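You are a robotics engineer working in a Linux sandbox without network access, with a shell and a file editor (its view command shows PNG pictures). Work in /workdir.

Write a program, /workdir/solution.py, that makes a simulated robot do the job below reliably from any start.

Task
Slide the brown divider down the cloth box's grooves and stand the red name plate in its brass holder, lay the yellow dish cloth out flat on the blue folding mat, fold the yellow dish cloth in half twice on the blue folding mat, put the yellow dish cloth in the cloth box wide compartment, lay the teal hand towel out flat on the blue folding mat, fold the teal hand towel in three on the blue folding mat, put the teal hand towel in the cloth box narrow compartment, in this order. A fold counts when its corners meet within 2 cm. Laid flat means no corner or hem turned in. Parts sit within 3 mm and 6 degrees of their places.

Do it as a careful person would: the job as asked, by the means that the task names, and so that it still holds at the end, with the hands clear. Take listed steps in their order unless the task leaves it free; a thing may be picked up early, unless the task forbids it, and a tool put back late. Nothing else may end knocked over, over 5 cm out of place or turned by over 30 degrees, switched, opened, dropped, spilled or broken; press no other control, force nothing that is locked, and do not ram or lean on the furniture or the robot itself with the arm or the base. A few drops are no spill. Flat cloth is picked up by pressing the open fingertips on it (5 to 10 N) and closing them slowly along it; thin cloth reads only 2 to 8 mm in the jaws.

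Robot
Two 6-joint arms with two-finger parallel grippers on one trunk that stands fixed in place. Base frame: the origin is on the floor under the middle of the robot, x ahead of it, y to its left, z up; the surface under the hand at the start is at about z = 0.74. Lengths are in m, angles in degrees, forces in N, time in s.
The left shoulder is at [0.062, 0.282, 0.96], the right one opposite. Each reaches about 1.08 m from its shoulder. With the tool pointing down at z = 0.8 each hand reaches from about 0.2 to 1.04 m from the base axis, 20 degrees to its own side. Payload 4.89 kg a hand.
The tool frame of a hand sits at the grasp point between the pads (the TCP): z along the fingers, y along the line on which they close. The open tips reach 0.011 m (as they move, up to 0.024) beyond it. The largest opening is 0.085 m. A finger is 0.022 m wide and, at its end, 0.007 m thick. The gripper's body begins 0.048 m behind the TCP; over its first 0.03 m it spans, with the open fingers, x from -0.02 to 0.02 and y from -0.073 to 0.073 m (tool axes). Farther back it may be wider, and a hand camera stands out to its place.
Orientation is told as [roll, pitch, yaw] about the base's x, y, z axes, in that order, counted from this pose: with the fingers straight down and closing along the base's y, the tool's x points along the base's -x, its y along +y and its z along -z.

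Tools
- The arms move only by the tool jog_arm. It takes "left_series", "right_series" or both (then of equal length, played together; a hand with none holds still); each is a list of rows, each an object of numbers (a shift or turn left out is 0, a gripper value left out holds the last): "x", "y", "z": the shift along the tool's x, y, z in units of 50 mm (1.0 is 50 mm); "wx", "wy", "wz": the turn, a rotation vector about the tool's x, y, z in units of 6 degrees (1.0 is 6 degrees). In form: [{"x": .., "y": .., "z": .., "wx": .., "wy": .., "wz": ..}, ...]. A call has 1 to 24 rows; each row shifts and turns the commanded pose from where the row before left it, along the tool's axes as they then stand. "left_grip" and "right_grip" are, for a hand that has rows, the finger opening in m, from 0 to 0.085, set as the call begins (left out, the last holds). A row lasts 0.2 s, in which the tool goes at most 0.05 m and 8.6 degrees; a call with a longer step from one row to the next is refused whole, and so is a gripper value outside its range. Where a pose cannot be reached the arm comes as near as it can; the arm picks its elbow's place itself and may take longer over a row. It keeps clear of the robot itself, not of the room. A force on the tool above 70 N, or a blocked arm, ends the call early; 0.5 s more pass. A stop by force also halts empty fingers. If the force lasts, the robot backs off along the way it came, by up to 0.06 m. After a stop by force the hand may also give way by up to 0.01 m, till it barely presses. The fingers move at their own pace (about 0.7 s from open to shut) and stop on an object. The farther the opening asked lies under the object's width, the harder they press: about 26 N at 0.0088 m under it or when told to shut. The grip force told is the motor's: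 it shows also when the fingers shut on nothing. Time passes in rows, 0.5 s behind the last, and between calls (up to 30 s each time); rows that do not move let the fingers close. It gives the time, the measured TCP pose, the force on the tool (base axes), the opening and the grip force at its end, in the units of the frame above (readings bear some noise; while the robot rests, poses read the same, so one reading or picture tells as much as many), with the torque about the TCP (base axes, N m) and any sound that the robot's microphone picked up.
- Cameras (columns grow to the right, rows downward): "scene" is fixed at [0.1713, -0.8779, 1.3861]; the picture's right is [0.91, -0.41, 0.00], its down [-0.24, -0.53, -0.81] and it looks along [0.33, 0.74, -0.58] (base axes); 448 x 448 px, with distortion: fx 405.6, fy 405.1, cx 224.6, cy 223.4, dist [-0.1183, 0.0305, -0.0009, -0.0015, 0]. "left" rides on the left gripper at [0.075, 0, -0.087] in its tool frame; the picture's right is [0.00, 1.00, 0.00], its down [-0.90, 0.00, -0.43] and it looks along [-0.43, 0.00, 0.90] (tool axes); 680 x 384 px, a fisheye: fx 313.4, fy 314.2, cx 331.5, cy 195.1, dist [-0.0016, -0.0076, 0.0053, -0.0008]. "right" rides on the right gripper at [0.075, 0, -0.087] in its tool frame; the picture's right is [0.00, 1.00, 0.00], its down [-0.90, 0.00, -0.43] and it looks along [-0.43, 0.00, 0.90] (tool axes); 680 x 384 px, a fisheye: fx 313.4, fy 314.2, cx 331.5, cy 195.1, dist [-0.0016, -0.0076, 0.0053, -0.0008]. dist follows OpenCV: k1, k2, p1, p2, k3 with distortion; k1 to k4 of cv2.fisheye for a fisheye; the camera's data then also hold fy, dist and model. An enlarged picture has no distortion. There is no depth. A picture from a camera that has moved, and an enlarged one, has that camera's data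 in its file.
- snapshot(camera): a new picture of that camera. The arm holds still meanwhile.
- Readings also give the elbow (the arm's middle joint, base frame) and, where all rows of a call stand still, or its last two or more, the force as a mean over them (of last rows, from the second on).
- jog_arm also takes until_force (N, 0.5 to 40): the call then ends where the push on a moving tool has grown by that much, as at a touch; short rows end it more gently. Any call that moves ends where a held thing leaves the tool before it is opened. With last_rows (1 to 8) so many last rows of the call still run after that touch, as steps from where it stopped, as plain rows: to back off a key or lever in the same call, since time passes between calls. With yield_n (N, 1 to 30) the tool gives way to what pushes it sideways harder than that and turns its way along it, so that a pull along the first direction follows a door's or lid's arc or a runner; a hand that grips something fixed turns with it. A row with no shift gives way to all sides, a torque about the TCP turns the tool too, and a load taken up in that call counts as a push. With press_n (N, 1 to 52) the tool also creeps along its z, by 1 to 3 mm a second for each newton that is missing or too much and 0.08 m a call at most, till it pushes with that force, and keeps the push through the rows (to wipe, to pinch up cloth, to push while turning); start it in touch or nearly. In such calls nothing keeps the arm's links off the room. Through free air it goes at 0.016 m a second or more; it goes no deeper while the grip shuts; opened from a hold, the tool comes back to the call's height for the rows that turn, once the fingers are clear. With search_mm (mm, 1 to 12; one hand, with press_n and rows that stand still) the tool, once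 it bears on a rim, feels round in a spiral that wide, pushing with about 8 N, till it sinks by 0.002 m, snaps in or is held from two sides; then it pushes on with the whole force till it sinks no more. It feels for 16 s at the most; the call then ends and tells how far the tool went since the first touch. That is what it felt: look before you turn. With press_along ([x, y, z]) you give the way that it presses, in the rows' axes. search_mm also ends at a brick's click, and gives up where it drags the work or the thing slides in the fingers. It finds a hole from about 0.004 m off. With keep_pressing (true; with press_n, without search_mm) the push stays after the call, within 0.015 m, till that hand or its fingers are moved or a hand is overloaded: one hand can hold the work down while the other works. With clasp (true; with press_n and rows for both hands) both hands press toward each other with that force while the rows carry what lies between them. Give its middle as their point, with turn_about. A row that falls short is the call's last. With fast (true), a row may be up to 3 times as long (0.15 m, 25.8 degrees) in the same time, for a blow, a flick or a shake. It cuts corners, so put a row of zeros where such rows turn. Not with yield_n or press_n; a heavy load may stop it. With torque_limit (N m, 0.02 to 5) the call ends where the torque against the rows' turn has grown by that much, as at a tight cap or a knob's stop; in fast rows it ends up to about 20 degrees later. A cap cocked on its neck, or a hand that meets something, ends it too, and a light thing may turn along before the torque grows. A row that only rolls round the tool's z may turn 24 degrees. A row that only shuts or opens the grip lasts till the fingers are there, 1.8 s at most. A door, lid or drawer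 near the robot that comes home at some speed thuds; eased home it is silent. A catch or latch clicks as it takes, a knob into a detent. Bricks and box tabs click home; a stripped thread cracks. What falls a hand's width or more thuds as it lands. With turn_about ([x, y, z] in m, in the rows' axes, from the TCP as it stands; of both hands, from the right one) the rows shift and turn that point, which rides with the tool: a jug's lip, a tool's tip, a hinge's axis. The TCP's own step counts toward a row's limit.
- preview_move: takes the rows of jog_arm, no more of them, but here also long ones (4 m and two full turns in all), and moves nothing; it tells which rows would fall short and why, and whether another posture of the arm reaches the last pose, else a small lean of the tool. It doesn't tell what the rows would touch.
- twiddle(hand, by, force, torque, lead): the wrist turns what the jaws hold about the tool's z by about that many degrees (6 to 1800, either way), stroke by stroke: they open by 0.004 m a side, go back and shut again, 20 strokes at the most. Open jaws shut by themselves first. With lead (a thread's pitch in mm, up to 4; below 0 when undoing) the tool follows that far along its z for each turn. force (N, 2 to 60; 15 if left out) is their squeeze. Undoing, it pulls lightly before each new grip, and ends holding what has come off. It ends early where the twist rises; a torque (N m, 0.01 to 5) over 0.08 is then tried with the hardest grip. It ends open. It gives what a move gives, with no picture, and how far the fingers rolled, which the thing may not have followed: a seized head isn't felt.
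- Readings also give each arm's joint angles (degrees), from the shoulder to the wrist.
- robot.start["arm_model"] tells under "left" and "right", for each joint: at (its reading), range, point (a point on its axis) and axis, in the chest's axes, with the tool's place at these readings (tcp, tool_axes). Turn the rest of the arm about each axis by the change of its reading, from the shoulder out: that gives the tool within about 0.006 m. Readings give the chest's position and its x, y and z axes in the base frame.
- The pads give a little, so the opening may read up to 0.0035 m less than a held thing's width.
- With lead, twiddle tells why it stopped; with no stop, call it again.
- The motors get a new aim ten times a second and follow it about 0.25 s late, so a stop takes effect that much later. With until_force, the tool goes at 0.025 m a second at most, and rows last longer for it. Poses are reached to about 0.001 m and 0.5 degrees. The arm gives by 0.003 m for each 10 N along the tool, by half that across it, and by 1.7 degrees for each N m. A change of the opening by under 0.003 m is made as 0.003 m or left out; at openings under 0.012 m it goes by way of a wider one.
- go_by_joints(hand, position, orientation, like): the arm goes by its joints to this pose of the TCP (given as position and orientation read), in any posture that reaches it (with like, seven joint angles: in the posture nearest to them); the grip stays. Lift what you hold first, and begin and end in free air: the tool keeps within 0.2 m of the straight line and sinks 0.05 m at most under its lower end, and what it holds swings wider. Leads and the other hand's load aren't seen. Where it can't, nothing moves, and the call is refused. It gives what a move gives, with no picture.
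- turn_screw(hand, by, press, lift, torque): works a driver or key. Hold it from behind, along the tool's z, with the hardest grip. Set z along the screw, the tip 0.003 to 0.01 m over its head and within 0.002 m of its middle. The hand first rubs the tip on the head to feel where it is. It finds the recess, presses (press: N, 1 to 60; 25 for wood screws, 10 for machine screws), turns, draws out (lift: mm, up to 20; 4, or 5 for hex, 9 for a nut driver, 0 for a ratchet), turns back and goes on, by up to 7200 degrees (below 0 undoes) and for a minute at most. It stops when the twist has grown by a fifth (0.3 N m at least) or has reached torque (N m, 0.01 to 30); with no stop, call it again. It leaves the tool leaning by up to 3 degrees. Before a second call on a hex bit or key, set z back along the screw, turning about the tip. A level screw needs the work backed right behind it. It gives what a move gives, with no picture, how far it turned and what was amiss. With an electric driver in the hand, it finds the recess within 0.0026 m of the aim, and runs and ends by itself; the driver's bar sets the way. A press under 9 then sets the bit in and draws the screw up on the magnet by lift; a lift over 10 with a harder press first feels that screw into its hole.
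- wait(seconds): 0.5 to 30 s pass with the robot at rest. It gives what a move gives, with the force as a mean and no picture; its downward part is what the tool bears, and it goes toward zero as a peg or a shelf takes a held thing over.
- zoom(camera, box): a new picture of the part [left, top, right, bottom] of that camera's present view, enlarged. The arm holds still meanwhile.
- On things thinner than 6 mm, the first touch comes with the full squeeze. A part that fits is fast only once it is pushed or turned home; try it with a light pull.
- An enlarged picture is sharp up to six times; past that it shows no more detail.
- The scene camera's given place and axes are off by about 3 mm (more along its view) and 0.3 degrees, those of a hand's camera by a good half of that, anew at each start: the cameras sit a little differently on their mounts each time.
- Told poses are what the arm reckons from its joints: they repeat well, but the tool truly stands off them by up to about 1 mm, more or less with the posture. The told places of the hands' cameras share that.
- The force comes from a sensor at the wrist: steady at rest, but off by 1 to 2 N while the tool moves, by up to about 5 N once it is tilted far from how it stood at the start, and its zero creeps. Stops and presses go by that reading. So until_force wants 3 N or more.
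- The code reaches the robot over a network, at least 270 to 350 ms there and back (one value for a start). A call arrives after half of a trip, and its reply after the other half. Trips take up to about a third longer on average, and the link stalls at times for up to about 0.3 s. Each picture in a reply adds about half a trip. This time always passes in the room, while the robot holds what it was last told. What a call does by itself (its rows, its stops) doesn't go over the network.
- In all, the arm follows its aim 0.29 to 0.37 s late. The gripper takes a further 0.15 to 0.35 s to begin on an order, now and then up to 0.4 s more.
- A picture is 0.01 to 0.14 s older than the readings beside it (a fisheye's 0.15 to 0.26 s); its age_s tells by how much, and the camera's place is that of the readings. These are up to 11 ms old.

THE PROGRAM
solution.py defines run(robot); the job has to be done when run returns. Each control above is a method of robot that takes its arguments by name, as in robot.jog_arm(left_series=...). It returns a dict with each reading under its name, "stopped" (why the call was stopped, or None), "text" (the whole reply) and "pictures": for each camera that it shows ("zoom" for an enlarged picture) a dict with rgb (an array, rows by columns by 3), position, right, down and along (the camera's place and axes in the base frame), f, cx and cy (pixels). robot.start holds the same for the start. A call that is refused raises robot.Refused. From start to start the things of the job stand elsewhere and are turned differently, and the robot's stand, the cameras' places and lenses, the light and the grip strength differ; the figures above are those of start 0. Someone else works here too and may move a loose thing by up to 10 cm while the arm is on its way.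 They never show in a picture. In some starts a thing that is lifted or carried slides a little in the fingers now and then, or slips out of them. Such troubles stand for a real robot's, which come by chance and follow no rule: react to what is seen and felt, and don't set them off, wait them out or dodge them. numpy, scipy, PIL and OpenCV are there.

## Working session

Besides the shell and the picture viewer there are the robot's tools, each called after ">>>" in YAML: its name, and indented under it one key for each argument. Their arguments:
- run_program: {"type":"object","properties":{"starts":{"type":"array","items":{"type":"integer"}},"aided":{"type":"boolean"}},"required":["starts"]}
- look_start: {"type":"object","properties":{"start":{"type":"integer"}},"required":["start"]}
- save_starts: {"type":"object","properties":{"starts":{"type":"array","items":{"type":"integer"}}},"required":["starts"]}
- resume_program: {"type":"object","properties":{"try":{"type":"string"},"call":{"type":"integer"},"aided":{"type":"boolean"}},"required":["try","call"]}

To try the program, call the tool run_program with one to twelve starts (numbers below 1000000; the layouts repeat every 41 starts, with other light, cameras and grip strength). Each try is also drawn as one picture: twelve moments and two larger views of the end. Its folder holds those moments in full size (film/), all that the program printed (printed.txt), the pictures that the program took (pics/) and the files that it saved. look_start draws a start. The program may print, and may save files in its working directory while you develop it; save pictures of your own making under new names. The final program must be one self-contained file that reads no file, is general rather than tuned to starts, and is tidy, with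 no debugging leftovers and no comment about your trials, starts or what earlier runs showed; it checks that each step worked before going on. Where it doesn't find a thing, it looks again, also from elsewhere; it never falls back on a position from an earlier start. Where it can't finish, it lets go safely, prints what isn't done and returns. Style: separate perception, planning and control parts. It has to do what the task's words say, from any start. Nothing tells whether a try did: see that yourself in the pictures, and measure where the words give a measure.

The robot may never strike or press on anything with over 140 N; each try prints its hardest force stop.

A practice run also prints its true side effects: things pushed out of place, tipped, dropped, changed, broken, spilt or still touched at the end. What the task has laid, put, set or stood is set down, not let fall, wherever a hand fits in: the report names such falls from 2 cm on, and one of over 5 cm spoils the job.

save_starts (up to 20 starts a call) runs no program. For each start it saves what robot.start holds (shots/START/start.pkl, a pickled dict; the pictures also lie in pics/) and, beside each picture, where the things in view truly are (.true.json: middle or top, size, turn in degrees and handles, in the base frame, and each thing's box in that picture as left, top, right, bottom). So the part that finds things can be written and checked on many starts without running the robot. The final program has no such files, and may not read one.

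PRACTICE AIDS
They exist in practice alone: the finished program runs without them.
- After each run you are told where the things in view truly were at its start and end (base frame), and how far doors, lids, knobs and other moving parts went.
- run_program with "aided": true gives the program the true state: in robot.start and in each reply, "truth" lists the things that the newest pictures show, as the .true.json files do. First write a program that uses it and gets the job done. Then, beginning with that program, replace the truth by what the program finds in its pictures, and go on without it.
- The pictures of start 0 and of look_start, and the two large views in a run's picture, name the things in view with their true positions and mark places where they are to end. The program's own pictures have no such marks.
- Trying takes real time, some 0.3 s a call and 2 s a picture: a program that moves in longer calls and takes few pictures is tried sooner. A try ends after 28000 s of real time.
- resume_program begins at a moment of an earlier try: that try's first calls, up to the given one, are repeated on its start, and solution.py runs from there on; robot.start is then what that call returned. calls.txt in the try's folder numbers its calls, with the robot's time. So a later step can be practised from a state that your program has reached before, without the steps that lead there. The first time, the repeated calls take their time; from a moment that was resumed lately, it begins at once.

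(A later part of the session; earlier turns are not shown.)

```bash
cd /workdir; cat src/20_plan_arm* src/30_control* src/40_bench*
```

```text
# =============================================================================
# Planning: reach, clearance and viewpoints
# =============================================================================

ARM_BASE = {"left": np.array([0.06, 0.42, 0.96]), "right": np.array([0.06, -0.42, 0.96])}
UPPER_ARM, FOREARM, ARM_FOLDED = 0.425, 0.392, 0.165
WRIST_ACROSS, WRIST_AHEAD, WRIST_TO_TCP = 0.127, 0.100, 0.242
WRIST_RANGE, MOST_FIRST_LEAN = 171.0, 19.0
HAND_CLEARANCE, ROOM_CLEARANCE = 0.022, 0.003


def arm_plane(hand, pose):
    """The bearing of the arm's plane, and the distance and height of the forearm's end in it."""
    fingers = pose.axes[:, 2]
    wrist = pose.tip - (TIP_REACH + WRIST_TO_TCP) * fingers - ARM_BASE[hand]
    span = max(np.hypot(wrist[0], wrist[1]), 1.01 * WRIST_ACROSS)
    azimuth = bearing(wrist) + SIDE[hand] * np.degrees(np.arcsin(WRIST_ACROSS / span))
    ahead = unit([-fingers[2], fingers[:2] @ direction(azimuth)])
    return azimuth, np.array([np.sqrt(span ** 2 - WRIST_ACROSS ** 2), wrist[2]]) - WRIST_AHEAD * ahead


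def spare_reach(hand, pose):
    """How much farther the arm could stretch or fold at this pose."""
    stretch = np.linalg.norm(arm_plane(hand, pose)[1])
    return min(UPPER_ARM + FOREARM - stretch, stretch - ARM_FOLDED)


def easing_way(hand, pose):
    """The level direction in which the wrist gains spare reach."""
    return unit((ARM_BASE[hand] - pose.tip)[:2]) * np.sign(np.linalg.norm(arm_plane(hand, pose)[1]) - UPPER_ARM)


def wrist_turn(hand, pose):
    """The angle of the arm's last joint at this pose."""
    azimuth, axes = arm_plane(hand, pose)[0], pose.axes
    ahead = np.cross(axes[:, 2], at_height(direction(azimuth + 90.0), 0.0))
    return wrap(bearing(-ahead @ axes), around=pose.yaw - azimuth)


def sideways(pose, way):
    """The part of a level vector along which the hand can lean with both fingertips staying level."""
    return direction(pose.yaw) * np.clip(2.0 * direction(pose.yaw) @ way, -1.0, 1.0)


def within_reach(hand, pose, spare=0.015, level=False):
    """The pose, leaning as far as the arm needs."""
    way = sideways(pose, easing_way(hand, pose)) if level else easing_way(hand, pose)
    for _ in range(50):
        if spare_reach(hand, pose) >= spare:
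            break
        pose = replace(pose, lean=pose.lean + way)
    return pose


@dataclass
class Obstacle:
    footprint: Rect
    top: float


def hand_spheres(hand, pose):
    """Centres and radii of spheres that cover the fingers, gripper, camera, wrist and forearm."""
    half = pose.opening / 2
    parts = [(0, 0, z, 0.041) for z in (-0.095, -0.135, -0.175, -0.22, -0.262)] + [(0.081, 0, -0.1, 0.03)]
    for side in (1, -1):
        parts += [(0, side * (half + 0.002), 0.015, 0.009), (0, side * (half + 0.004), -0.004, 0.012),
                  (0, side * (half + 0.02), -0.027, 0.016), (0, side * (0.046 + 0.2 * half), -0.061, 0.019)]
    parts = np.array(parts)
    azimuth, end = arm_plane(hand, pose)
    length = np.linalg.norm(end)
    along = (length ** 2 + UPPER_ARM ** 2 - FOREARM ** 2) / (2 * length)
    elbow = along * unit(end) + np.sqrt(max(UPPER_ARM ** 2 - along ** 2, 0.0)) * left_of(unit(end))
    elbow, end = (ARM_BASE[hand] + at_height(point[0] * direction(azimuth), point[1]) for point in (elbow, end))
    bend = end + at_height(WRIST_ACROSS * direction(azimuth - 90.0 * SIDE[hand]), 0.0)
    wrist = pose.tcp - WRIST_TO_TCP * pose.axes[:, 2]
    links = np.vstack([(wrist + bend) / 2, np.linspace(1.15 * bend - 0.15 * end, end, 3), np.linspace(end, elbow, 6)[1:]])
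    return (np.vstack([pose.tcp + parts[:, :3] @ pose.axes.T, links]),
            np.r_[parts[:, 3], np.full(len(links) - 1, 0.043), 0.06])


def hand_gap(poses):
    """The free space between the two hands."""
    if len(poses) < 2:
        return np.inf
    (first, first_radii), (second, second_radii) = (hand_spheres(h, p) for h, p in poses.items())
    return np.min(np.linalg.norm(first[:, None] - second, axis=2) - first_radii[:, None] - second_radii)


def room_gap(hand, pose, obstacles):
    """The free space between a hand and the nearest obstacle."""
    centres, radii = hand_spheres(hand, pose)
    gap = np.inf
    for obstacle in obstacles:
        outside = np.column_stack([np.abs(obstacle.footprint.local(centres)) - obstacle.footprint.size / 2,
                                   centres[:, 2] - obstacle.top])
        gap = min(gap, np.min(np.linalg.norm(outside.clip(0), axis=1) - radii))
    return gap


def ways_to_follow(hand, track, obstacles):
    """The track as the hand can follow it: with the camera on either side, where that is possible."""
    track = [within_reach(hand, pose, spare=0.008, level=pose.opening > 0.0) for pose in track]
    if any(spare_reach(hand, pose) < 0.0 for pose in track):
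        return []
    wrist = np.array([wrist_turn(hand, pose) for pose in track])
    ways = [[replace(pose, yaw=pose.yaw + turn) for pose in track]
            for turn in np.arange(-540.0, 541.0, 180.0) if np.abs(wrist + turn).max() < WRIST_RANGE]
    return [way for way in ways if all(room_gap(hand, pose, obstacles) >= ROOM_CLEARANCE for pose in way)]


def assign_hands(tracks, parking, obstacles):
    """Give each of one or two tracks of poses a hand, the wrists leaning apart as far as they must.

    Returns the waypoints, each {hand: Pose} in the tracks' order; or None if the hands have no room.
    """
    apart = [unit((first.tip - last.tip)[:2]) for first, last in zip(tracks[0], tracks[-1])]
    options = []
    for hands in (HANDS, HANDS[::-1]):
        if any(SIDE[hands[0]] * way[1] < -0.35 for way in apart):
            continue
        for lean in (0.0, 6.0, 12.0, 18.0) if len(tracks) == 2 else (0.0,):
            ways = [ways_to_follow(hand, [replace(p, lean=p.lean + lean * sideways(p, sign * a))
                                          for p, a in zip(track, apart)], obstacles)
                    for hand, track, sign in zip(hands, tracks, (1, -1))]
            for choice in product(*ways):
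                path = [dict(zip(hands, poses)) for poses in zip(*choice)]
                gap = min(hand_gap({**parking, **poses}) for poses in path)
                tilts = [[distance(p.lean, q.lean) for p, q in zip(way, track)] for way, track in zip(choice, tracks)]
                turn = sum(abs(way[0].yaw) for way in choice)
                if gap >= HAND_CLEARANCE and max(tilt[0] for tilt in tilts) <= MOST_FIRST_LEAN:
                    options.append((sum(3 * tilt[0] + max(tilt) for tilt in tilts) - 100 * min(gap, 0.06) - gap + turn / 200, path))
            if options and options[-1][0] < 4 * lean:
                break
    return min(options, key=lambda option: option[0])[1] if options else None


def route(starts, goals, clear, obstacles):
    """Waypoints from starts to goals, the fingertips above `clear` and the hands apart on the way."""
    def raised(poses, aside=(0.0, 0.0)):
        poses = {hand: pose.at(max(pose.tip[2], clear)) for hand, pose in poses.items()}
        for hand, way in zip(HANDS, aside):
            if way:
                poses[hand] = replace(poses[hand].shifted((0.0, SIDE[hand] * way)), lean=np.zeros(2))
        return {hand: within_reach(hand, pose, spare=0.004) for hand, pose in poses.items()}

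    def margin(poses):
        return min(hand_gap(poses) - HAND_CLEARANCE, *(room_gap(h, p, obstacles) - 0.01 for h, p in poses.items()))

    enough = min(0.005, margin(raised(starts)) - 0.003, margin(raised(goals)) - 0.003)
    options = []
    for aside in ((0.0, 0.0), (0.04, 0.04), (0.0, 0.12), (0.09, 0.09), (0.0, 0.24), (0.15, 0.15), (-0.06, 0.1)):
        stages = [raised(starts), raised(starts, aside), raised(goals, aside), raised(goals)]
        least = min(margin({hand: first[hand].toward(second[hand], share) for hand in HANDS})
                    for first, second, count in zip(stages, stages[1:], (3, 12, 3))
                    for share in np.linspace(0, 1, count))
        options.append((least, stages + [goals]))
        if least >= enough:
            break
    return max(options, key=lambda option: option[0])[1]


def viewpoint(eye, target, yaw=0.0):
    """The pose that puts the camera at `eye`, the target's row amid those clear of the fingers."""
    ahead = direction(yaw)
    sight = np.degrees(np.arctan2((target - eye)[:2] @ ahead, eye[2] - target[2]))
    pose = Pose(np.zeros(3), yaw, ahead * (CAMERA_TILT - 14.5 - sight))
    return replace(pose, tip=eye + pose.axes @ ([0.0, 0.0, TIP_REACH] - CAMERA_MOUNT))


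def reachable_eye(hand, eye, target, obstacles):
    """The camera's place, shifted as far as the arm and the room ask."""
    back = at_height(easing_way(hand, viewpoint(eye, target)), 0.0)
    for _ in range(60):
        pose = viewpoint(eye, target)
        if spare_reach(hand, pose) >= 0.015 and room_gap(hand, replace(pose, opening=WIDE_OPEN), obstacles) > 0.0:
            break
        eye = eye + 0.01 * back
    return eye


def overhead_viewpoint(hand, target, height, obstacles, back=0.02):
    return viewpoint(reachable_eye(hand, target + [-back, 0.0, height], target, obstacles), target)


def stereo_viewpoints(hand, region, z, obstacles, spread):
    """Three camera places over a region, not in one line, as near to overhead as the arm reaches."""
    target = at_height((region.min(axis=0) + region.max(axis=0)) / 2, z)
    height = float(np.clip(1.32 * np.ptp(region[:, 0]), 0.27, 0.54))
    eye = reachable_eye(hand, target + [0.0, 0.0, height], target, obstacles)
    offsets = spread * height * np.array([[0, 0, 0], [-0.3, SIDE[hand], 0], [-1, 0.1 * SIDE[hand], 0]])
    return [viewpoint(reachable_eye(hand, eye + offset, target, obstacles), target) for offset in offsets]


def nearer_hand(xy):
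    return "left" if xy[1] > 0.0 else "right"


def lookouts(likely, obstacles, height, back):
    """Hands and poses from which to search the table, beginning with the likely place."""
    for xy in (likely, (0.62, 0.1), (0.62, -0.2), (0.62, -0.45), (0.85, -0.3), (0.85, 0.02), (0.6, 0.3), (0.48, 0.02)):
        yield nearer_hand(xy), overhead_viewpoint(nearer_hand(xy), at_height(xy, TABLE_Z), height, obstacles, back)


def calibration_poses(mat):
    """Both hands over the mat's sides, their cameras facing three ways in turn."""
    return [{hand: Pose(at_height(mat.world([-0.06, 0.17 * SIDE[hand]]), TABLE_Z + 0.21), yaw) for hand in HANDS}
            for yaw in (-90.0, 0.0, 90.0)]


def room_obstacles(mat):
    """The wall behind the table and the cupboard to its left."""
    return [Obstacle(Rect(mat.world(centre), np.array(size), 0.0), 2.0)
            for centre, size in (((0.6, 0.0), (0.4, 3.0)), ((0.3, 0.835), (0.8, 0.6)))]


def box_obstacles(box, parts):
    """The walls of the box and the parts that sit in it."""
    walls = [Rect(box.world(way * (box.size - BOX_WALL) / 2), np.where(way, BOX_WALL, box.size), box.yaw)
             for way in np.array([[1, 0], [-1, 0], [0, 1], [0, -1]])]
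    return ([Obstacle(wall, BOX_RIM_Z) for wall in walls]
            + [Obstacle(Rect(part.seat(box).centre[:2], part.size[:2], box.yaw), BOX_FLOOR_Z + part.height) for part in parts])


def parking_pose(hand, mat):
    return Pose(at_height(mat.world([-0.2, 0.3 * SIDE[hand]]), TABLE_Z + 0.26), 0.0)


# =============================================================================
# Control
# =============================================================================

ROW_SECONDS, ROW_SHIFT, ROW_TURN, ROWS_PER_CALL = 0.2, 0.05, 6.0, 24


class Rig:
    """The robot's calls, in terms of poses and pictures."""

    def __init__(self, robot):
        self.robot = robot
        self.readings = dict(robot.start)
        self.cast = {hand: np.zeros(2) for hand in HANDS}
        self.mount = {hand: np.zeros(6) for hand in HANDS}
        self.lens = {}
        self.parking = {hand: self.pose(hand) for hand in HANDS}
        self.obstacles = []

    def _call(self, control, **arguments):
        reply = getattr(self.robot, control)(**arguments)
        self.readings.update(reply)
        return reply

    def pose(self, hand):
        turn = Rotation.from_euler("xyz", self.readings[hand + "_orientation"], degrees=True)
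        pose = Pose.from_tool(np.array(self.readings[hand + "_position"], float), turn.as_matrix() @ TOOL_DOWN)
        return replace(pose, yaw=wrap(pose.yaw, around=arm_plane(hand, pose)[0]), opening=self.opening(hand))

    def opening(self, hand):
        return self.readings[hand + "_opening"]

    def force(self, hand):
        return np.array(self.readings[hand + "_ft_force"], float)

    def steady_torque(self, hand):
        self.hold([hand], rows=2)
        return np.array(self.readings[hand + "_ft_torque"], float)

    def snapshot(self, hand):
        self.lens[hand] = self._call("snapshot", camera=hand)["pictures"][hand]
        return Picture(self.lens[hand], self.cast[hand], self.mount[hand])

    def close_up(self, hand, points):
        """An enlarged picture of the part of the view that holds the points."""
        if hand not in self.lens:
            self.snapshot(hand)
        pose = self.pose(hand)
        cos, sin = direction(CAMERA_TILT)
        right, down, along = np.array([[0, 1, 0], [-cos, 0, -sin], [-sin, 0, cos]]) @ pose.axes.T
        camera = Picture({**self.lens[hand], "position": pose.tcp + pose.axes @ CAMERA_MOUNT,
                          "right": right, "down": down, "along": along})
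        pixels = camera.project(points)
        size = np.array(camera.rgb.shape[1::-1])
        low = np.clip(np.floor(pixels.min(axis=0)), 0, size - 40)
        high = np.clip(np.ceil(pixels.max(axis=0)), low + 40, size)
        reply = self._call("zoom", camera=hand, box=[int(v) for v in (*low, *high)])
        return Picture(reply["pictures"]["zoom"], self.cast[hand], self.mount[hand])

    @staticmethod
    def _rows(poses):
        rows = []
        for before, after in zip(poses, poses[1:]):
            shift = before.axes.T @ (after.tcp - before.tcp) / ROW_SHIFT
            turn = Rotation.from_matrix(before.axes.T @ after.axes).as_rotvec(degrees=True) / ROW_TURN
            rows.append(dict(zip(("x", "y", "z", "wx", "wy", "wz"), map(float, (*shift, *turn)))))
        return rows

    @staticmethod
    def _steps(start, waypoints, speed):
        """The waypoints cut into steps of one row each, all hands in time with each other."""
        steps = []
        for goal in waypoints:
            count = 0
            for hand in goal:
                turn = np.hypot(goal[hand].yaw - start[hand].yaw, distance(goal[hand].lean, start[hand].lean))
                way = max(distance(goal[hand].tip, start[hand].tip), distance(goal[hand].tcp, start[hand].tcp))
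                count = max(count, int(np.ceil(way / (speed * ROW_SECONDS) - 0.02)), int(np.ceil(turn / 7.5 - 0.02)))
            steps += [{hand: start[hand].toward(goal[hand], k / count) for hand in goal} for k in range(1, count + 1)]
            start = goal
        return steps or [start]

    def move(self, *waypoints, speed=0.23, grip=None, start=None, **options):
        """Go through waypoints, each {hand: Pose}. Tells why the robot stopped early, if it did.

        `start` is where the hands were last sent, for when something pushes them off it.
        """
        hands = list(waypoints[0])
        setbacks = 0
        while waypoints:
            start = start or {hand: self.pose(hand) for hand in hands}
            steps = self._steps(start, waypoints, speed)
            now = steps[:ROWS_PER_CALL]
            series = {hand: self._rows([start[hand]] + [step[hand] for step in now]) for hand in hands}
            stopped = self._jog(series, grip, options)
            if stopped:
                return stopped
            done = len(now)
            if not options and self.miss(now[-1]) > 0.012:
                setbacks += 1
                if setbacks > 2:
                    return "the arm fell short"
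                done = min(range(done), key=lambda k: self.miss(now[k]))
            waypoints, start = steps[done:], None
        return None

    def miss(self, goals):
        return max((distance(self.pose(hand).tip, goal.tip) for hand, goal in goals.items()), default=0.0)

    def hold(self, hands, rows=1, grip=None, **options):
        """Stand still for some rows, to work the fingers or to press."""
        return self._jog({hand: [{"z": 0.0}] * rows for hand in hands}, grip, options) if hands else None

    def _jog(self, series, grip, options):
        arguments = {hand + "_series": rows for hand, rows in series.items()}
        if grip is not None:
            grips = grip if isinstance(grip, dict) else dict.fromkeys(series, grip)
            arguments.update({hand + "_grip": float(opening) for hand, opening in grips.items()})
        return self._call("jog_arm", **arguments, **options)["stopped"]

    def shift(self, hands, xy=(0.0, 0.0), z=0.0, **options):
        return self.move({hand: self.pose(hand).shifted(xy, z) for hand in hands}, **options)

    def travel(self, goals, clear=TABLE_Z + 0.11, **options):
        """Go to the goals, parking a hand that has none. Tells whether the hands arrived."""
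        starts = {hand: self.pose(hand) for hand in HANDS}
        if hand_gap(goals) < 0.5 * HAND_CLEARANCE:
            return False
        waypoints = route(starts, {**self.parking, **goals}, clear, self.obstacles)
        if "grip" in options and any(pose.tip[2] < TABLE_Z + 0.05 for pose in starts.values()):
            self.move(waypoints.pop(0))
        self.move(*waypoints, **options)
        return self.miss(goals) < 0.006

    def touch_down(self, hand, goal, force):
        """Go slowly toward the goal till the hand bears on something. Tells how far short of the goal it stays."""
        way = unit(goal.tip - self.pose(hand).tip)
        self.move({hand: goal}, speed=0.02, until_force=force)
        return (goal.tip - self.pose(hand).tip) @ way


# =============================================================================
# The job
# =============================================================================


class Bench:
    """What is known of the work place, and looking for things on it."""

    def __init__(self, rig):
        self.rig = rig
        self.mat = self.box = self.overview = None
        self.fitted = []

    def search(self, name, likely, spot, height=0.52, back=0.02):
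        """Look from one place after another till `spot` finds the thing in a hand's picture."""
        for hand, pose in lookouts(likely, self.rig.obstacles, height, back):
            self.rig.travel({hand: pose})
            self.overview = self.rig.snapshot(hand)
            found = spot(self.overview)
            if found is not None:
                return found
        raise StepFailed(f"the {name} is not to be seen")

    def survey(self):
        """Find the mat and tune both hand cameras by its colour and its edges."""
        rig = self.rig
        self.mat = self.search("blue folding mat", (0.5, 0.0), spot_mat, height=0.56)
        rig.parking = {hand: parking_pose(hand, self.mat) for hand in HANDS}
        rig.obstacles = room_obstacles(self.mat)
        pictures = {hand: [] for hand in HANDS}
        for poses in calibration_poses(self.mat):
            rig.travel(poses)
            for hand in HANDS:
                pictures[hand].append(rig.snapshot(hand))
        for hand in HANDS:
            rig.cast[hand] = colour_cast(pictures[hand][1], self.mat)
            balanced = [Picture(picture.data, rig.cast[hand]) for picture in pictures[hand]]
            rig.mount[hand], self.mat = mounting_error(balanced, self.mat)

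    def find_box(self):
        rig = self.rig

        def measure(picture):
            rough = spot_box(picture, self.mat)
            if rough is None:
                return None
            rig.travel({FITTING_HAND: overhead_viewpoint(FITTING_HAND, at_height(rough.centre, TABLE_Z), 0.5, rig.obstacles)})
            return measure_box(rig.close_up(FITTING_HAND, at_height(rough.corners(0.03), BOX_RIM_Z)), rough)

        beside_mat = self.mat.world([0.0, -(MAT_SIZE[1] + BOX_SIZE[1]) / 2])
        self.box = self.search("cloth box", beside_mat if self.box is None else self.box.centre, measure)
        rig.obstacles = room_obstacles(self.mat) + box_obstacles(self.box, self.fitted)
        return self.box

    def close_ups(self, hand, points, spread):
        """Enlarged pictures, from three sides, of what lies within the points."""
        pictures = []
        for view in stereo_viewpoints(hand, points[:, :2], points[:, 2].mean(), self.rig.obstacles, spread):
            self.rig.travel({hand: view})
            pictures.append(self.rig.close_up(hand, points))
        return pictures

    def find_part(self, part, likely):
        """Where a part stands or lies."""
        def measure(picture):
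            rough = spot_part(part, picture, self.mat)
            if rough is None:
                return None
            region = Rect.around(rough).corners(0.035)
            hand = FITTING_HAND if self.mat.local(rough)[:, 1].mean() < 0.12 else OTHER[FITTING_HAND]
            points = np.vstack([at_height(region, TABLE_Z), at_height(region, TABLE_Z + 0.06)])
            return measure_part(part, self.close_ups(hand, points, 0.45), part.seat(self.box))

        return set_upright(self.search(part.name, likely, measure, height=0.42, back=0.2))

    def find_cloth(self, cloth, likely):
        """How a cloth lies; measured anew if it reaches beyond the place where it was spotted."""
        def measure(picture):
            outline = spot_cloth(cloth, picture, self.mat, self.box)
            for _ in range(0 if outline is None else 3):
                region = Rect((outline.min(axis=0) + outline.max(axis=0)) / 2, np.ptp(outline, axis=0) + 0.04, 0.0)
                z = BOX_FLOOR_Z if self.box.overhang(region.centre) < 0.0 else MAT_Z
                pictures = self.close_ups(nearer_hand(region.centre), at_height(region.corners(), z + 0.005), 0.2)
                shape = measure_cloth(cloth, pictures, region.corners(0.03), z, self.box)
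                if shape is None or region.overhang(shape.seen).max() < -0.005:
                    return shape
                outline = shape.seen
            return None

        return self.search(cloth.name, likely, measure)
```

```bash
cd /workdir; cat dev/hook.py dev/rec.py dev/common.py dev/one.py dev/full.py dev/keys.py dev/log.py dev/ed.py; cat dev/looks.py dev/fds.py dev/sumlog.py
```

```text
import pickle, time, traceback
def truth(rig,name):
    for t in rig.readings.get('truth',[]) or []:
        if t['name'].startswith(name): return t
def tc(rig,name):
    t=truth(rig,name)
    return t and (t['own_corners'],t['lies_open'],t['top_z'])
def guarded(f):
    def run(robot):
        try: f(robot)
        except Exception:
            print(traceback.format_exc());_b.print(traceback.format_exc()[-90:])
    return run
NCALL=[0]
_oc=Rig._call
def _lc(self,control,**a):
    t=time.time();r=_oc(self,control,**a);NCALL[0]+=1
    if control=='jog_arm':
        hs=[h for h in HANDS if h+'_series' in a]
        print('  #%d jog %d rows real %.1f clock %.1f'%(NCALL[0],len(a[hs[0]+'_series']),time.time()-t,r['clock']),{k:v for k,v in a.items() if 'series' not in k},*[(h[0],self.pose(h).tip.round(4).tolist(),round(float(self.pose(h).yaw),1),self.pose(h).lean.round(1).tolist(),r[h+'_ft_force'],r[h+'_opening'],r[h+'_grasp_force'],round(float(r[h+'_ft_torque'][0]),3)) for h in hs],('TOUCH '+r['stopped'][11:32] if 'as much as' in (r['stopped'] or '') else (r['stopped'] or '')[:200]),[l[:260] for l in r['text'].split('\n') if not l.startswith(('left_','right_','chest','clock','left joints','right joints')) and not (r['stopped'] and r['stopped'][:25] in l)] or '')
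    return r
Rig._call=_lc

def side(rig,point,half=0.07):
    if 'scene' not in rig.lens: rig.lens['scene']=rig._call('snapshot',camera='scene')['pictures']['scene']
    d=rig.lens['scene']
    A=np.array([d['right'],d['down'],d['along']]);s=A@(np.array(point)-d['position'])
    u=s[:2]/s[2];r2=u@u;u=u*(1+d['dist'][0]*r2+d['dist'][1]*r2*r2)
    c=np.array([d['cx'],d['cy']])+d['f']*u;w=max(20,d['f']*half/s[2])
    box=[int(np.clip(v,0,448)) for v in (*(c-w),*(c+w))]
    try: keep(rig._call('zoom',camera='scene',box=box)['pictures']['zoom'])
    except Exception as e: print('side',e)
def keep(d):
    im=np.asarray(d['rgb']).astype(np.float32);im=np.clip(im*(215/np.percentile(im,99)),0,255).astype(np.uint8)
    cv2.imwrite('shot%03d.jpg'%NCALL[0],im[:,:,::-1])
# records every cloth look (with truth when aided) and the pinches that follow it
REC={'n':0,'last':None}
def _dump():
    r=REC['last'];pickle.dump(r,open('look_%02d.pkl'%r['n'],'wb'))
_mc=measure_cloth
def measure_cloth(cloth,pictures,region,z,box):
    sh=_mc(cloth,pictures,region,z,box)
    rig=REC['rig']
    pics=[{**p.data,'position':p.position,'right':p.axes[0],'down':p.axes[1],'along':p.axes[2],'rgb':cv2.imencode('.jpg',np.asarray(p.data['rgb']),[1,98,cv2.IMWRITE_JPEG_SAMPLING_FACTOR,cv2.IMWRITE_JPEG_SAMPLING_FACTOR_444])[1].tobytes()} for p in pictures]
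    cast=-np.log(pictures[0].rgb[0,0]/(np.asarray(pictures[0].data['rgb'])[0,0]+2.0))[[0,2]]
    REC['last']=dict(n=REC['n'],pics=pics,cast=cast,frame=region,cloth=cloth.name,truth=truth(rig,cloth.name),call=NCALL[0],z=z,pinches=[],note='',box=(box.centre,box.yaw))
    REC['n']+=1;_dump()
    if sh is not None:
        s=sh.sheet
        print('LOOK',REC['n']-1,cloth.name[0],'call',NCALL[0],'area %.3f'%(sh.area/cloth.side**2),'len',(s.lengths*1000).round(),'cd',(s.corner_dents*1000).round(),'sd',(s.side_dents*1000).round(),tc(rig,cloth.name))
    return sh
def note(t):
    REC['last']['note']+=t+' ';print('NOTE',t);_dump()
_h=ClothHands.pinch
def _h2(self,path,*a,**k):
    for p in path[3].values(): REC['last']['pinches'].append((p.tip[:2],direction(p.yaw)))
    _dump();r=_h(self,path,*a,**k)
    if not r: note('!PINCH')
    return r
ClothHands.pinch=_h2
_hh=ClothJob.handle
def _hh2(self,*a,**k):
    r=_hh(self,*a,**k)
    if r is None and 'NOPATH' not in REC['last']['note']: note('!NOPATH')
    return r
ClothJob.handle=_hh2
_cc=ClothHands.carry
def _cc2(self,*a,**k):
    r=_cc(self,*a,**k)
    if not r: note('!LOST')
    return r
ClothHands.carry=_cc2
_p=ClothHands.shut
def _p2(self,hands):
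    _p(self,hands);note('/'.join('%s%.1f'%(h[0],1000*self.rig.opening(h)) for h in sorted(hands)))
ClothHands.shut=_p2
def _noted(f,t):
    def g(*a,**k):
        note(t);return f(*a,**k)
    return g
flipping=_noted(flipping,'FLIP');pleating=_noted(pleating,'F3');smoothing_track=_noted(smoothing_track,'s')
clearing_tracks=_noted(clearing_tracks,'CLEAR')
ClothJob.stow=_noted(ClothJob.stow,'STOW');ClothJob.unfold=_noted(ClothJob.unfold,'UNFOLD')
_ri=Rig.__init__
def _ri2(self,robot):
    _ri(self,robot);REC['rig']=self
Rig.__init__=_ri2
def lab(robot,mx,my,cloth,fitted=()):
    rig=Rig(robot);b=Bench(rig)
    b.mat=Rect(np.array([mx,my]),MAT_SIZE,0.0)
    b.box=Rect(b.mat.world([0.0075,-0.35]),BOX_SIZE,0.0)
    rig.obstacles=room_obstacles(b.mat)+box_obstacles(b.box,[DIVIDER,NAME_PLATE]);b.fitted=[DIVIDER,NAME_PLATE]
    rig.parking={h:parking_pose(h,b.mat) for h in HANDS}
    for h in HANDS: rig.cast[h]=colour_cast(rig.snapshot(h),b.mat)
    J=(DishClothJob if cloth is DISH_CLOTH else HandTowelJob)(b);J.tolerance=0.02
    return J
def tipshot(rig,h,r=0.045):
    t=rig.pose(h).tip
    keep(rig.close_up(h,t+r*np.array([[1,1,0],[1,-1,0],[-1,1,0],[-1,-1,0],[0,0,1]])).data)
def spread(J,tag=''):
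    c=np.array(truth(J.rig,J.cloth.name)['own_corners'])*1000
    s=Sheet(J.shape.outline)
    _b.print(tag,np.int32((c-c.mean(0)).round()).tolist(),'max %.0f'%max(distance(a,b) for a in c for b in c),'len',np.int32((s.lengths*1000).round()).tolist())
WATCH=[None]
_c3=Rig._call
def _c4(self,control,**a):
    r=_c3(self,control,**a)
    t=WATCH[0] and control=='jog_arm' and truth(self,WATCH[0])
    if t: print('   C',' '.join('%d,%d,%d'%(round(c[0]*1000),round(c[1]*1000),round(c[2]*1000-742)) for c in t['own_corners']))
    return r
Rig._call=_c4
_fin=ClothJob.finish
def _fin2(self):
    WATCH[0]=self.cloth.name
    try: _fin(self)
    except StepFailed as e:
        _b.print('FAILED',e)
        if self.bench.box.overhang(self.shape.centre)>0: raise
# one cloth per start; stops at a clock limit
class Timeout(Exception): pass
_lk=ClothJob.look
def _lk2(self,*a):
    _lk(self,*a)
    if self.shape.area<0.7*self.cloth.side**2 and self.shape.sheet.side_dents.max()<0.012: side(self.rig,at_height(self.shape.centre,0.75),0.15)
ClothJob.look=_lk2
_ll=ClothJob.lift_and_lay
def _ll2(self,*a):
    if self.rig.readings['clock']>LIMIT: raise Timeout()
    return _ll(self,*a)
ClothJob.lift_and_lay=_ll2
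_uf=ClothJob.unfold
def _uf2(self):
    if self.rig.readings['clock']>LIMIT-100: raise Timeout()
    _uf(self)
ClothJob.unfold=_uf2
MODE=['']
@guarded
def run(robot):
    rig=Rig(robot);bench=Bench(rig);bench.survey()
    d=robot.start['pictures']['scene'];k=d['position'][0]*1e4+1e3*d['f']
    mode=MODE[0]=KEYS[min(KEYS,key=lambda q:abs(q-k))];print('Done: fold mode',mode)
    if mode[0]=='D': PartJob(bench,DIVIDER).fit()
    bench.find_box()
    J=DishClothJob(bench,HAND_TOWEL) if mode[0]=='Y' else HandTowelJob(bench,DISH_CLOTH)
    WATCH[0]=J.cloth.name
    try: J.finish();_b.print('DONE')
    except (StepFailed,Timeout) as e: _b.print('FAILED',e)
ClothJob.finish=_fin2
run=guarded(run)
import sys,pickle
st=[a.split(':') for a in sys.argv[2:]]
open('/workdir/dev/_keys.py','w').write('KEYS=%r\nLIMIT=%s\n'%({round(pickle.load(open(f'/workdir/shots/{s}/start.pkl','rb'))['pictures']['scene']['position'][0]*1e4+1e3*pickle.load(open(f'/workdir/shots/{s}/start.pkl','rb'))['pictures']['scene']['f']):m for s,m in st},sys.argv[1]))
print([int(s) for s,m in st])
import builtins as _b
_LOG=open('log.txt','w')
def print(*a,**k):
    _b.print(*a,file=_LOG,flush=True)
def sub(f,a,b,n=1):
    f='/workdir/src/'+f;s=open(f).read();assert a in s,(f,a);open(f,'w').write(s.replace(a,b) if n==0 else s.replace(a,b,n))
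def cut(f,a,b,new):
    "replace from marker a up to (not including) marker b (None: to the end)"
    f='/workdir/src/'+f;s=open(f).read();i=s.index(a);j=len(s) if b is None else s.index(b,i+1);open(f,'w').write(s[:i]+new+s[j:])
import sys,glob,pickle;sys.path.insert(0,'/workdir/dev')
from lib import *
from mont import mont
def load_look(f):
    r=pickle.load(open(f,'rb'))
    for d in r['pics']:
        if isinstance(d['rgb'],bytes): d['rgb']=cv2.imdecode(np.frombuffer(d['rgb'],np.uint8),1)
    r['P']=[Picture(d,r['cast']) for d in r['pics']]
    r['cl']=DISH_CLOTH if r['cloth'][0]=='y' else HAND_TOWEL
    r['bx']=Rect(r['box'][0],BOX_SIZE,r['box'][1]) if 'box' in r else Rect(np.array([0.,-2]),BOX_SIZE,0.)
    return r
def shape_of(r): return measure_cloth(r['cl'],r['P'],r['frame'],r.get('z',MAT_Z),r['bx'])
def draw(f,px=300,half=0.22,height=False,centre=None):
    r=load_look(f);z=r.get('z',MAT_Z)
    sh=shape_of(r)
    c=(r['frame'].min(0)+r['frame'].max(0))/2 if centre is None else centre
    if half is None: half=np.ptp(r['frame'],axis=0).max()/2
    ra=Raster([c-half,c+half-1e-6],2*half/px/2)
    im=ra.view(r['P'][0],z)
    im=np.clip(im*(200/np.percentile(im,99)),0,255).astype(np.uint8)[:,:,::-1]
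    if height and sh is not None:
        H=sh.raster.read(sh.heights,ra.xy);M=sh.raster.read(sh.mask,ra.xy)>.5
        im=np.where(M[...,None],cv2.applyColorMap(np.clip((H+0.004)/height*255,0,255).astype(np.uint8),cv2.COLORMAP_TURBO),im)
    im=cv2.resize(im,(px,px),interpolation=cv2.INTER_AREA)
    q=lambda p:tuple(int(v) for v in ((np.array(p[:2])-ra.origin)/ra.step/2)[::-1])
    if r['truth']:
        for p in r['truth']['own_corners']: cv2.circle(im,q(p),2,(0,0,255),-1)
    if sh is not None:
      for v in sh.vertices:
        cv2.circle(im,q(v.point),5,(255,255,255),1)
        if v.cornerness>0.05: cv2.putText(im,'%d'%min(9,v.cornerness*10),q(v.point-0.02*v.inward),0,0.4,(255,255,255),1)
    for p,d in r['pinches']: cv2.line(im,q(p-0.011*d),q(p+0.011*d),(255,0,255),2)
    lab=f.split('start')[1].replace('/look','').replace('.pkl','')+(' %.2f'%r['truth']['lies_open'] if r['truth'] else '')+' c%d'%r['call']+' '+r.get('note','')
    cv2.putText(im,lab,(3,12),0,0.42,(0,255,0),1,cv2.LINE_AA)
    return im
if __name__=='__main__':
    cols=int(sys.argv[1]);px=int(sys.argv[2]);ims=[]
    for g in sys.argv[3:]:
        ims+= [draw(f,px) for f in sorted(glob.glob(g if g.endswith('pkl') else g+'/look*.pkl'))]
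        if not g.endswith('pkl'):
            while len(ims)%cols: ims.append(np.zeros((px,px,3),np.uint8))
    mont(ims,cols,'/tmp/m.png')
# dataset of folded looks
import sys,glob,pickle,os;sys.path.insert(0,'/workdir/dev')
from looks import *
def folded(pat):
    out=[]
    for f in sorted(glob.glob(pat)):
        r=pickle.load(open(f,'rb'));t=r.get('truth')
        if not t or 'pics' not in r or 'box' not in r: continue
        c=np.array(t['own_corners']);d=np.linalg.norm(c[:,None]-c[None],axis=2)
        if r['cloth'][0]=='y':
            if d.max()<0.07 and t['lies_open']>0.2: out.append(('Q',f,c))
            elif min(max(d[0,1],d[2,3]),max(d[0,3],d[1,2]))<0.05 and t['lies_open']>0.44 and d.max()>0.25: out.append(('H',f,c))
        elif 0.28<t['lies_open']<0.45 and sorted(d[0])[1]<0.125 and sorted(d[0])[2]>0.21 and sorted(d[2])[1]<0.125 and sorted(d[2])[2]>0.21: out.append(('T',f,c))
    return out
if __name__=='__main__':
    D=folded('/workdir/runs/0[4-9]*/look*.pkl');pickle.dump(D,open('/tmp/fds.pkl','wb'))
    from collections import Counter;print(Counter((k,f.split('/')[3][:3]) for k,f,c in D))
import sys,re,ast
import numpy as np
def rows(path):
    out=[]
    for l in open(path):
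        l=l.rstrip()
        if l.startswith('LOOK'): out.append([l,[]])
        elif l.startswith('NOTE') and out: out[-1][1].append(l[5:])
        elif re.match(r'(Stopped|Done: fold|Traceback|\w*Error)',l): out.append([l,[]])
    return out
def spread(c,name):
    c=np.array(c)
    if name=='y':
        d=np.linalg.norm(c[:,None]-c[None],axis=2);dx=np.linalg.norm(c[:,None,:2]-c[None,:,:2],axis=2)
        if d.max()<0.12: return 'Q %d(xy %d)'%(1000*d.max(),1000*dx.max())
        p=min(([(0,1),(2,3)],[(0,3),(1,2)]),key=lambda p:max(d[a] for a in p))
        if max(d[a] for a in p)<0.08: return 'H '+'/'.join('%d'%(1000*d[a]) for a in p)
    return ''
allr='-a' in sys.argv
for p in [a for a in sys.argv[1:] if a[0]!='-']:
    print('==',p);R=rows(p+'/log.txt');prev=False;n=0
    for l,notes in R:
        if not l.startswith('LOOK'): print('  ',l[:110]);continue
        key=any(re.match('F1|F2|F3|FLIP|STOW|UNFOLD|CLEAR|FIX',x) for x in notes)
        m=re.match(r'LOOK (\d+) (\w) call (\d+) area ([\d.]+) len \[(.*?)\] cd \[(.*?)\] sd \[(.*?)\] (.*)',l)
        if key or prev or allr:
            try: t=ast.literal_eval(m[8])
            except Exception: t=None
            f=lambda s:' '.join(x.rstrip('.') for x in s.split())
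            print('  ',('(+%d) '%n if n else '')+m[1],m[2],'c'+m[3],m[4],'['+f(m[5])+']','sd',max(float(x) for x in m[7].split()),spread(t[0],m[2]) if t else '','top %d'%((t[2]-.742)*1000) if t else '',' '.join(notes).replace('s s','ss').replace('s s','ss'));n=0
        else: n+=1
        prev=key or (prev and bool(notes) and float(m[4])<0.56 and 'UNFOLD' not in notes and False)
```

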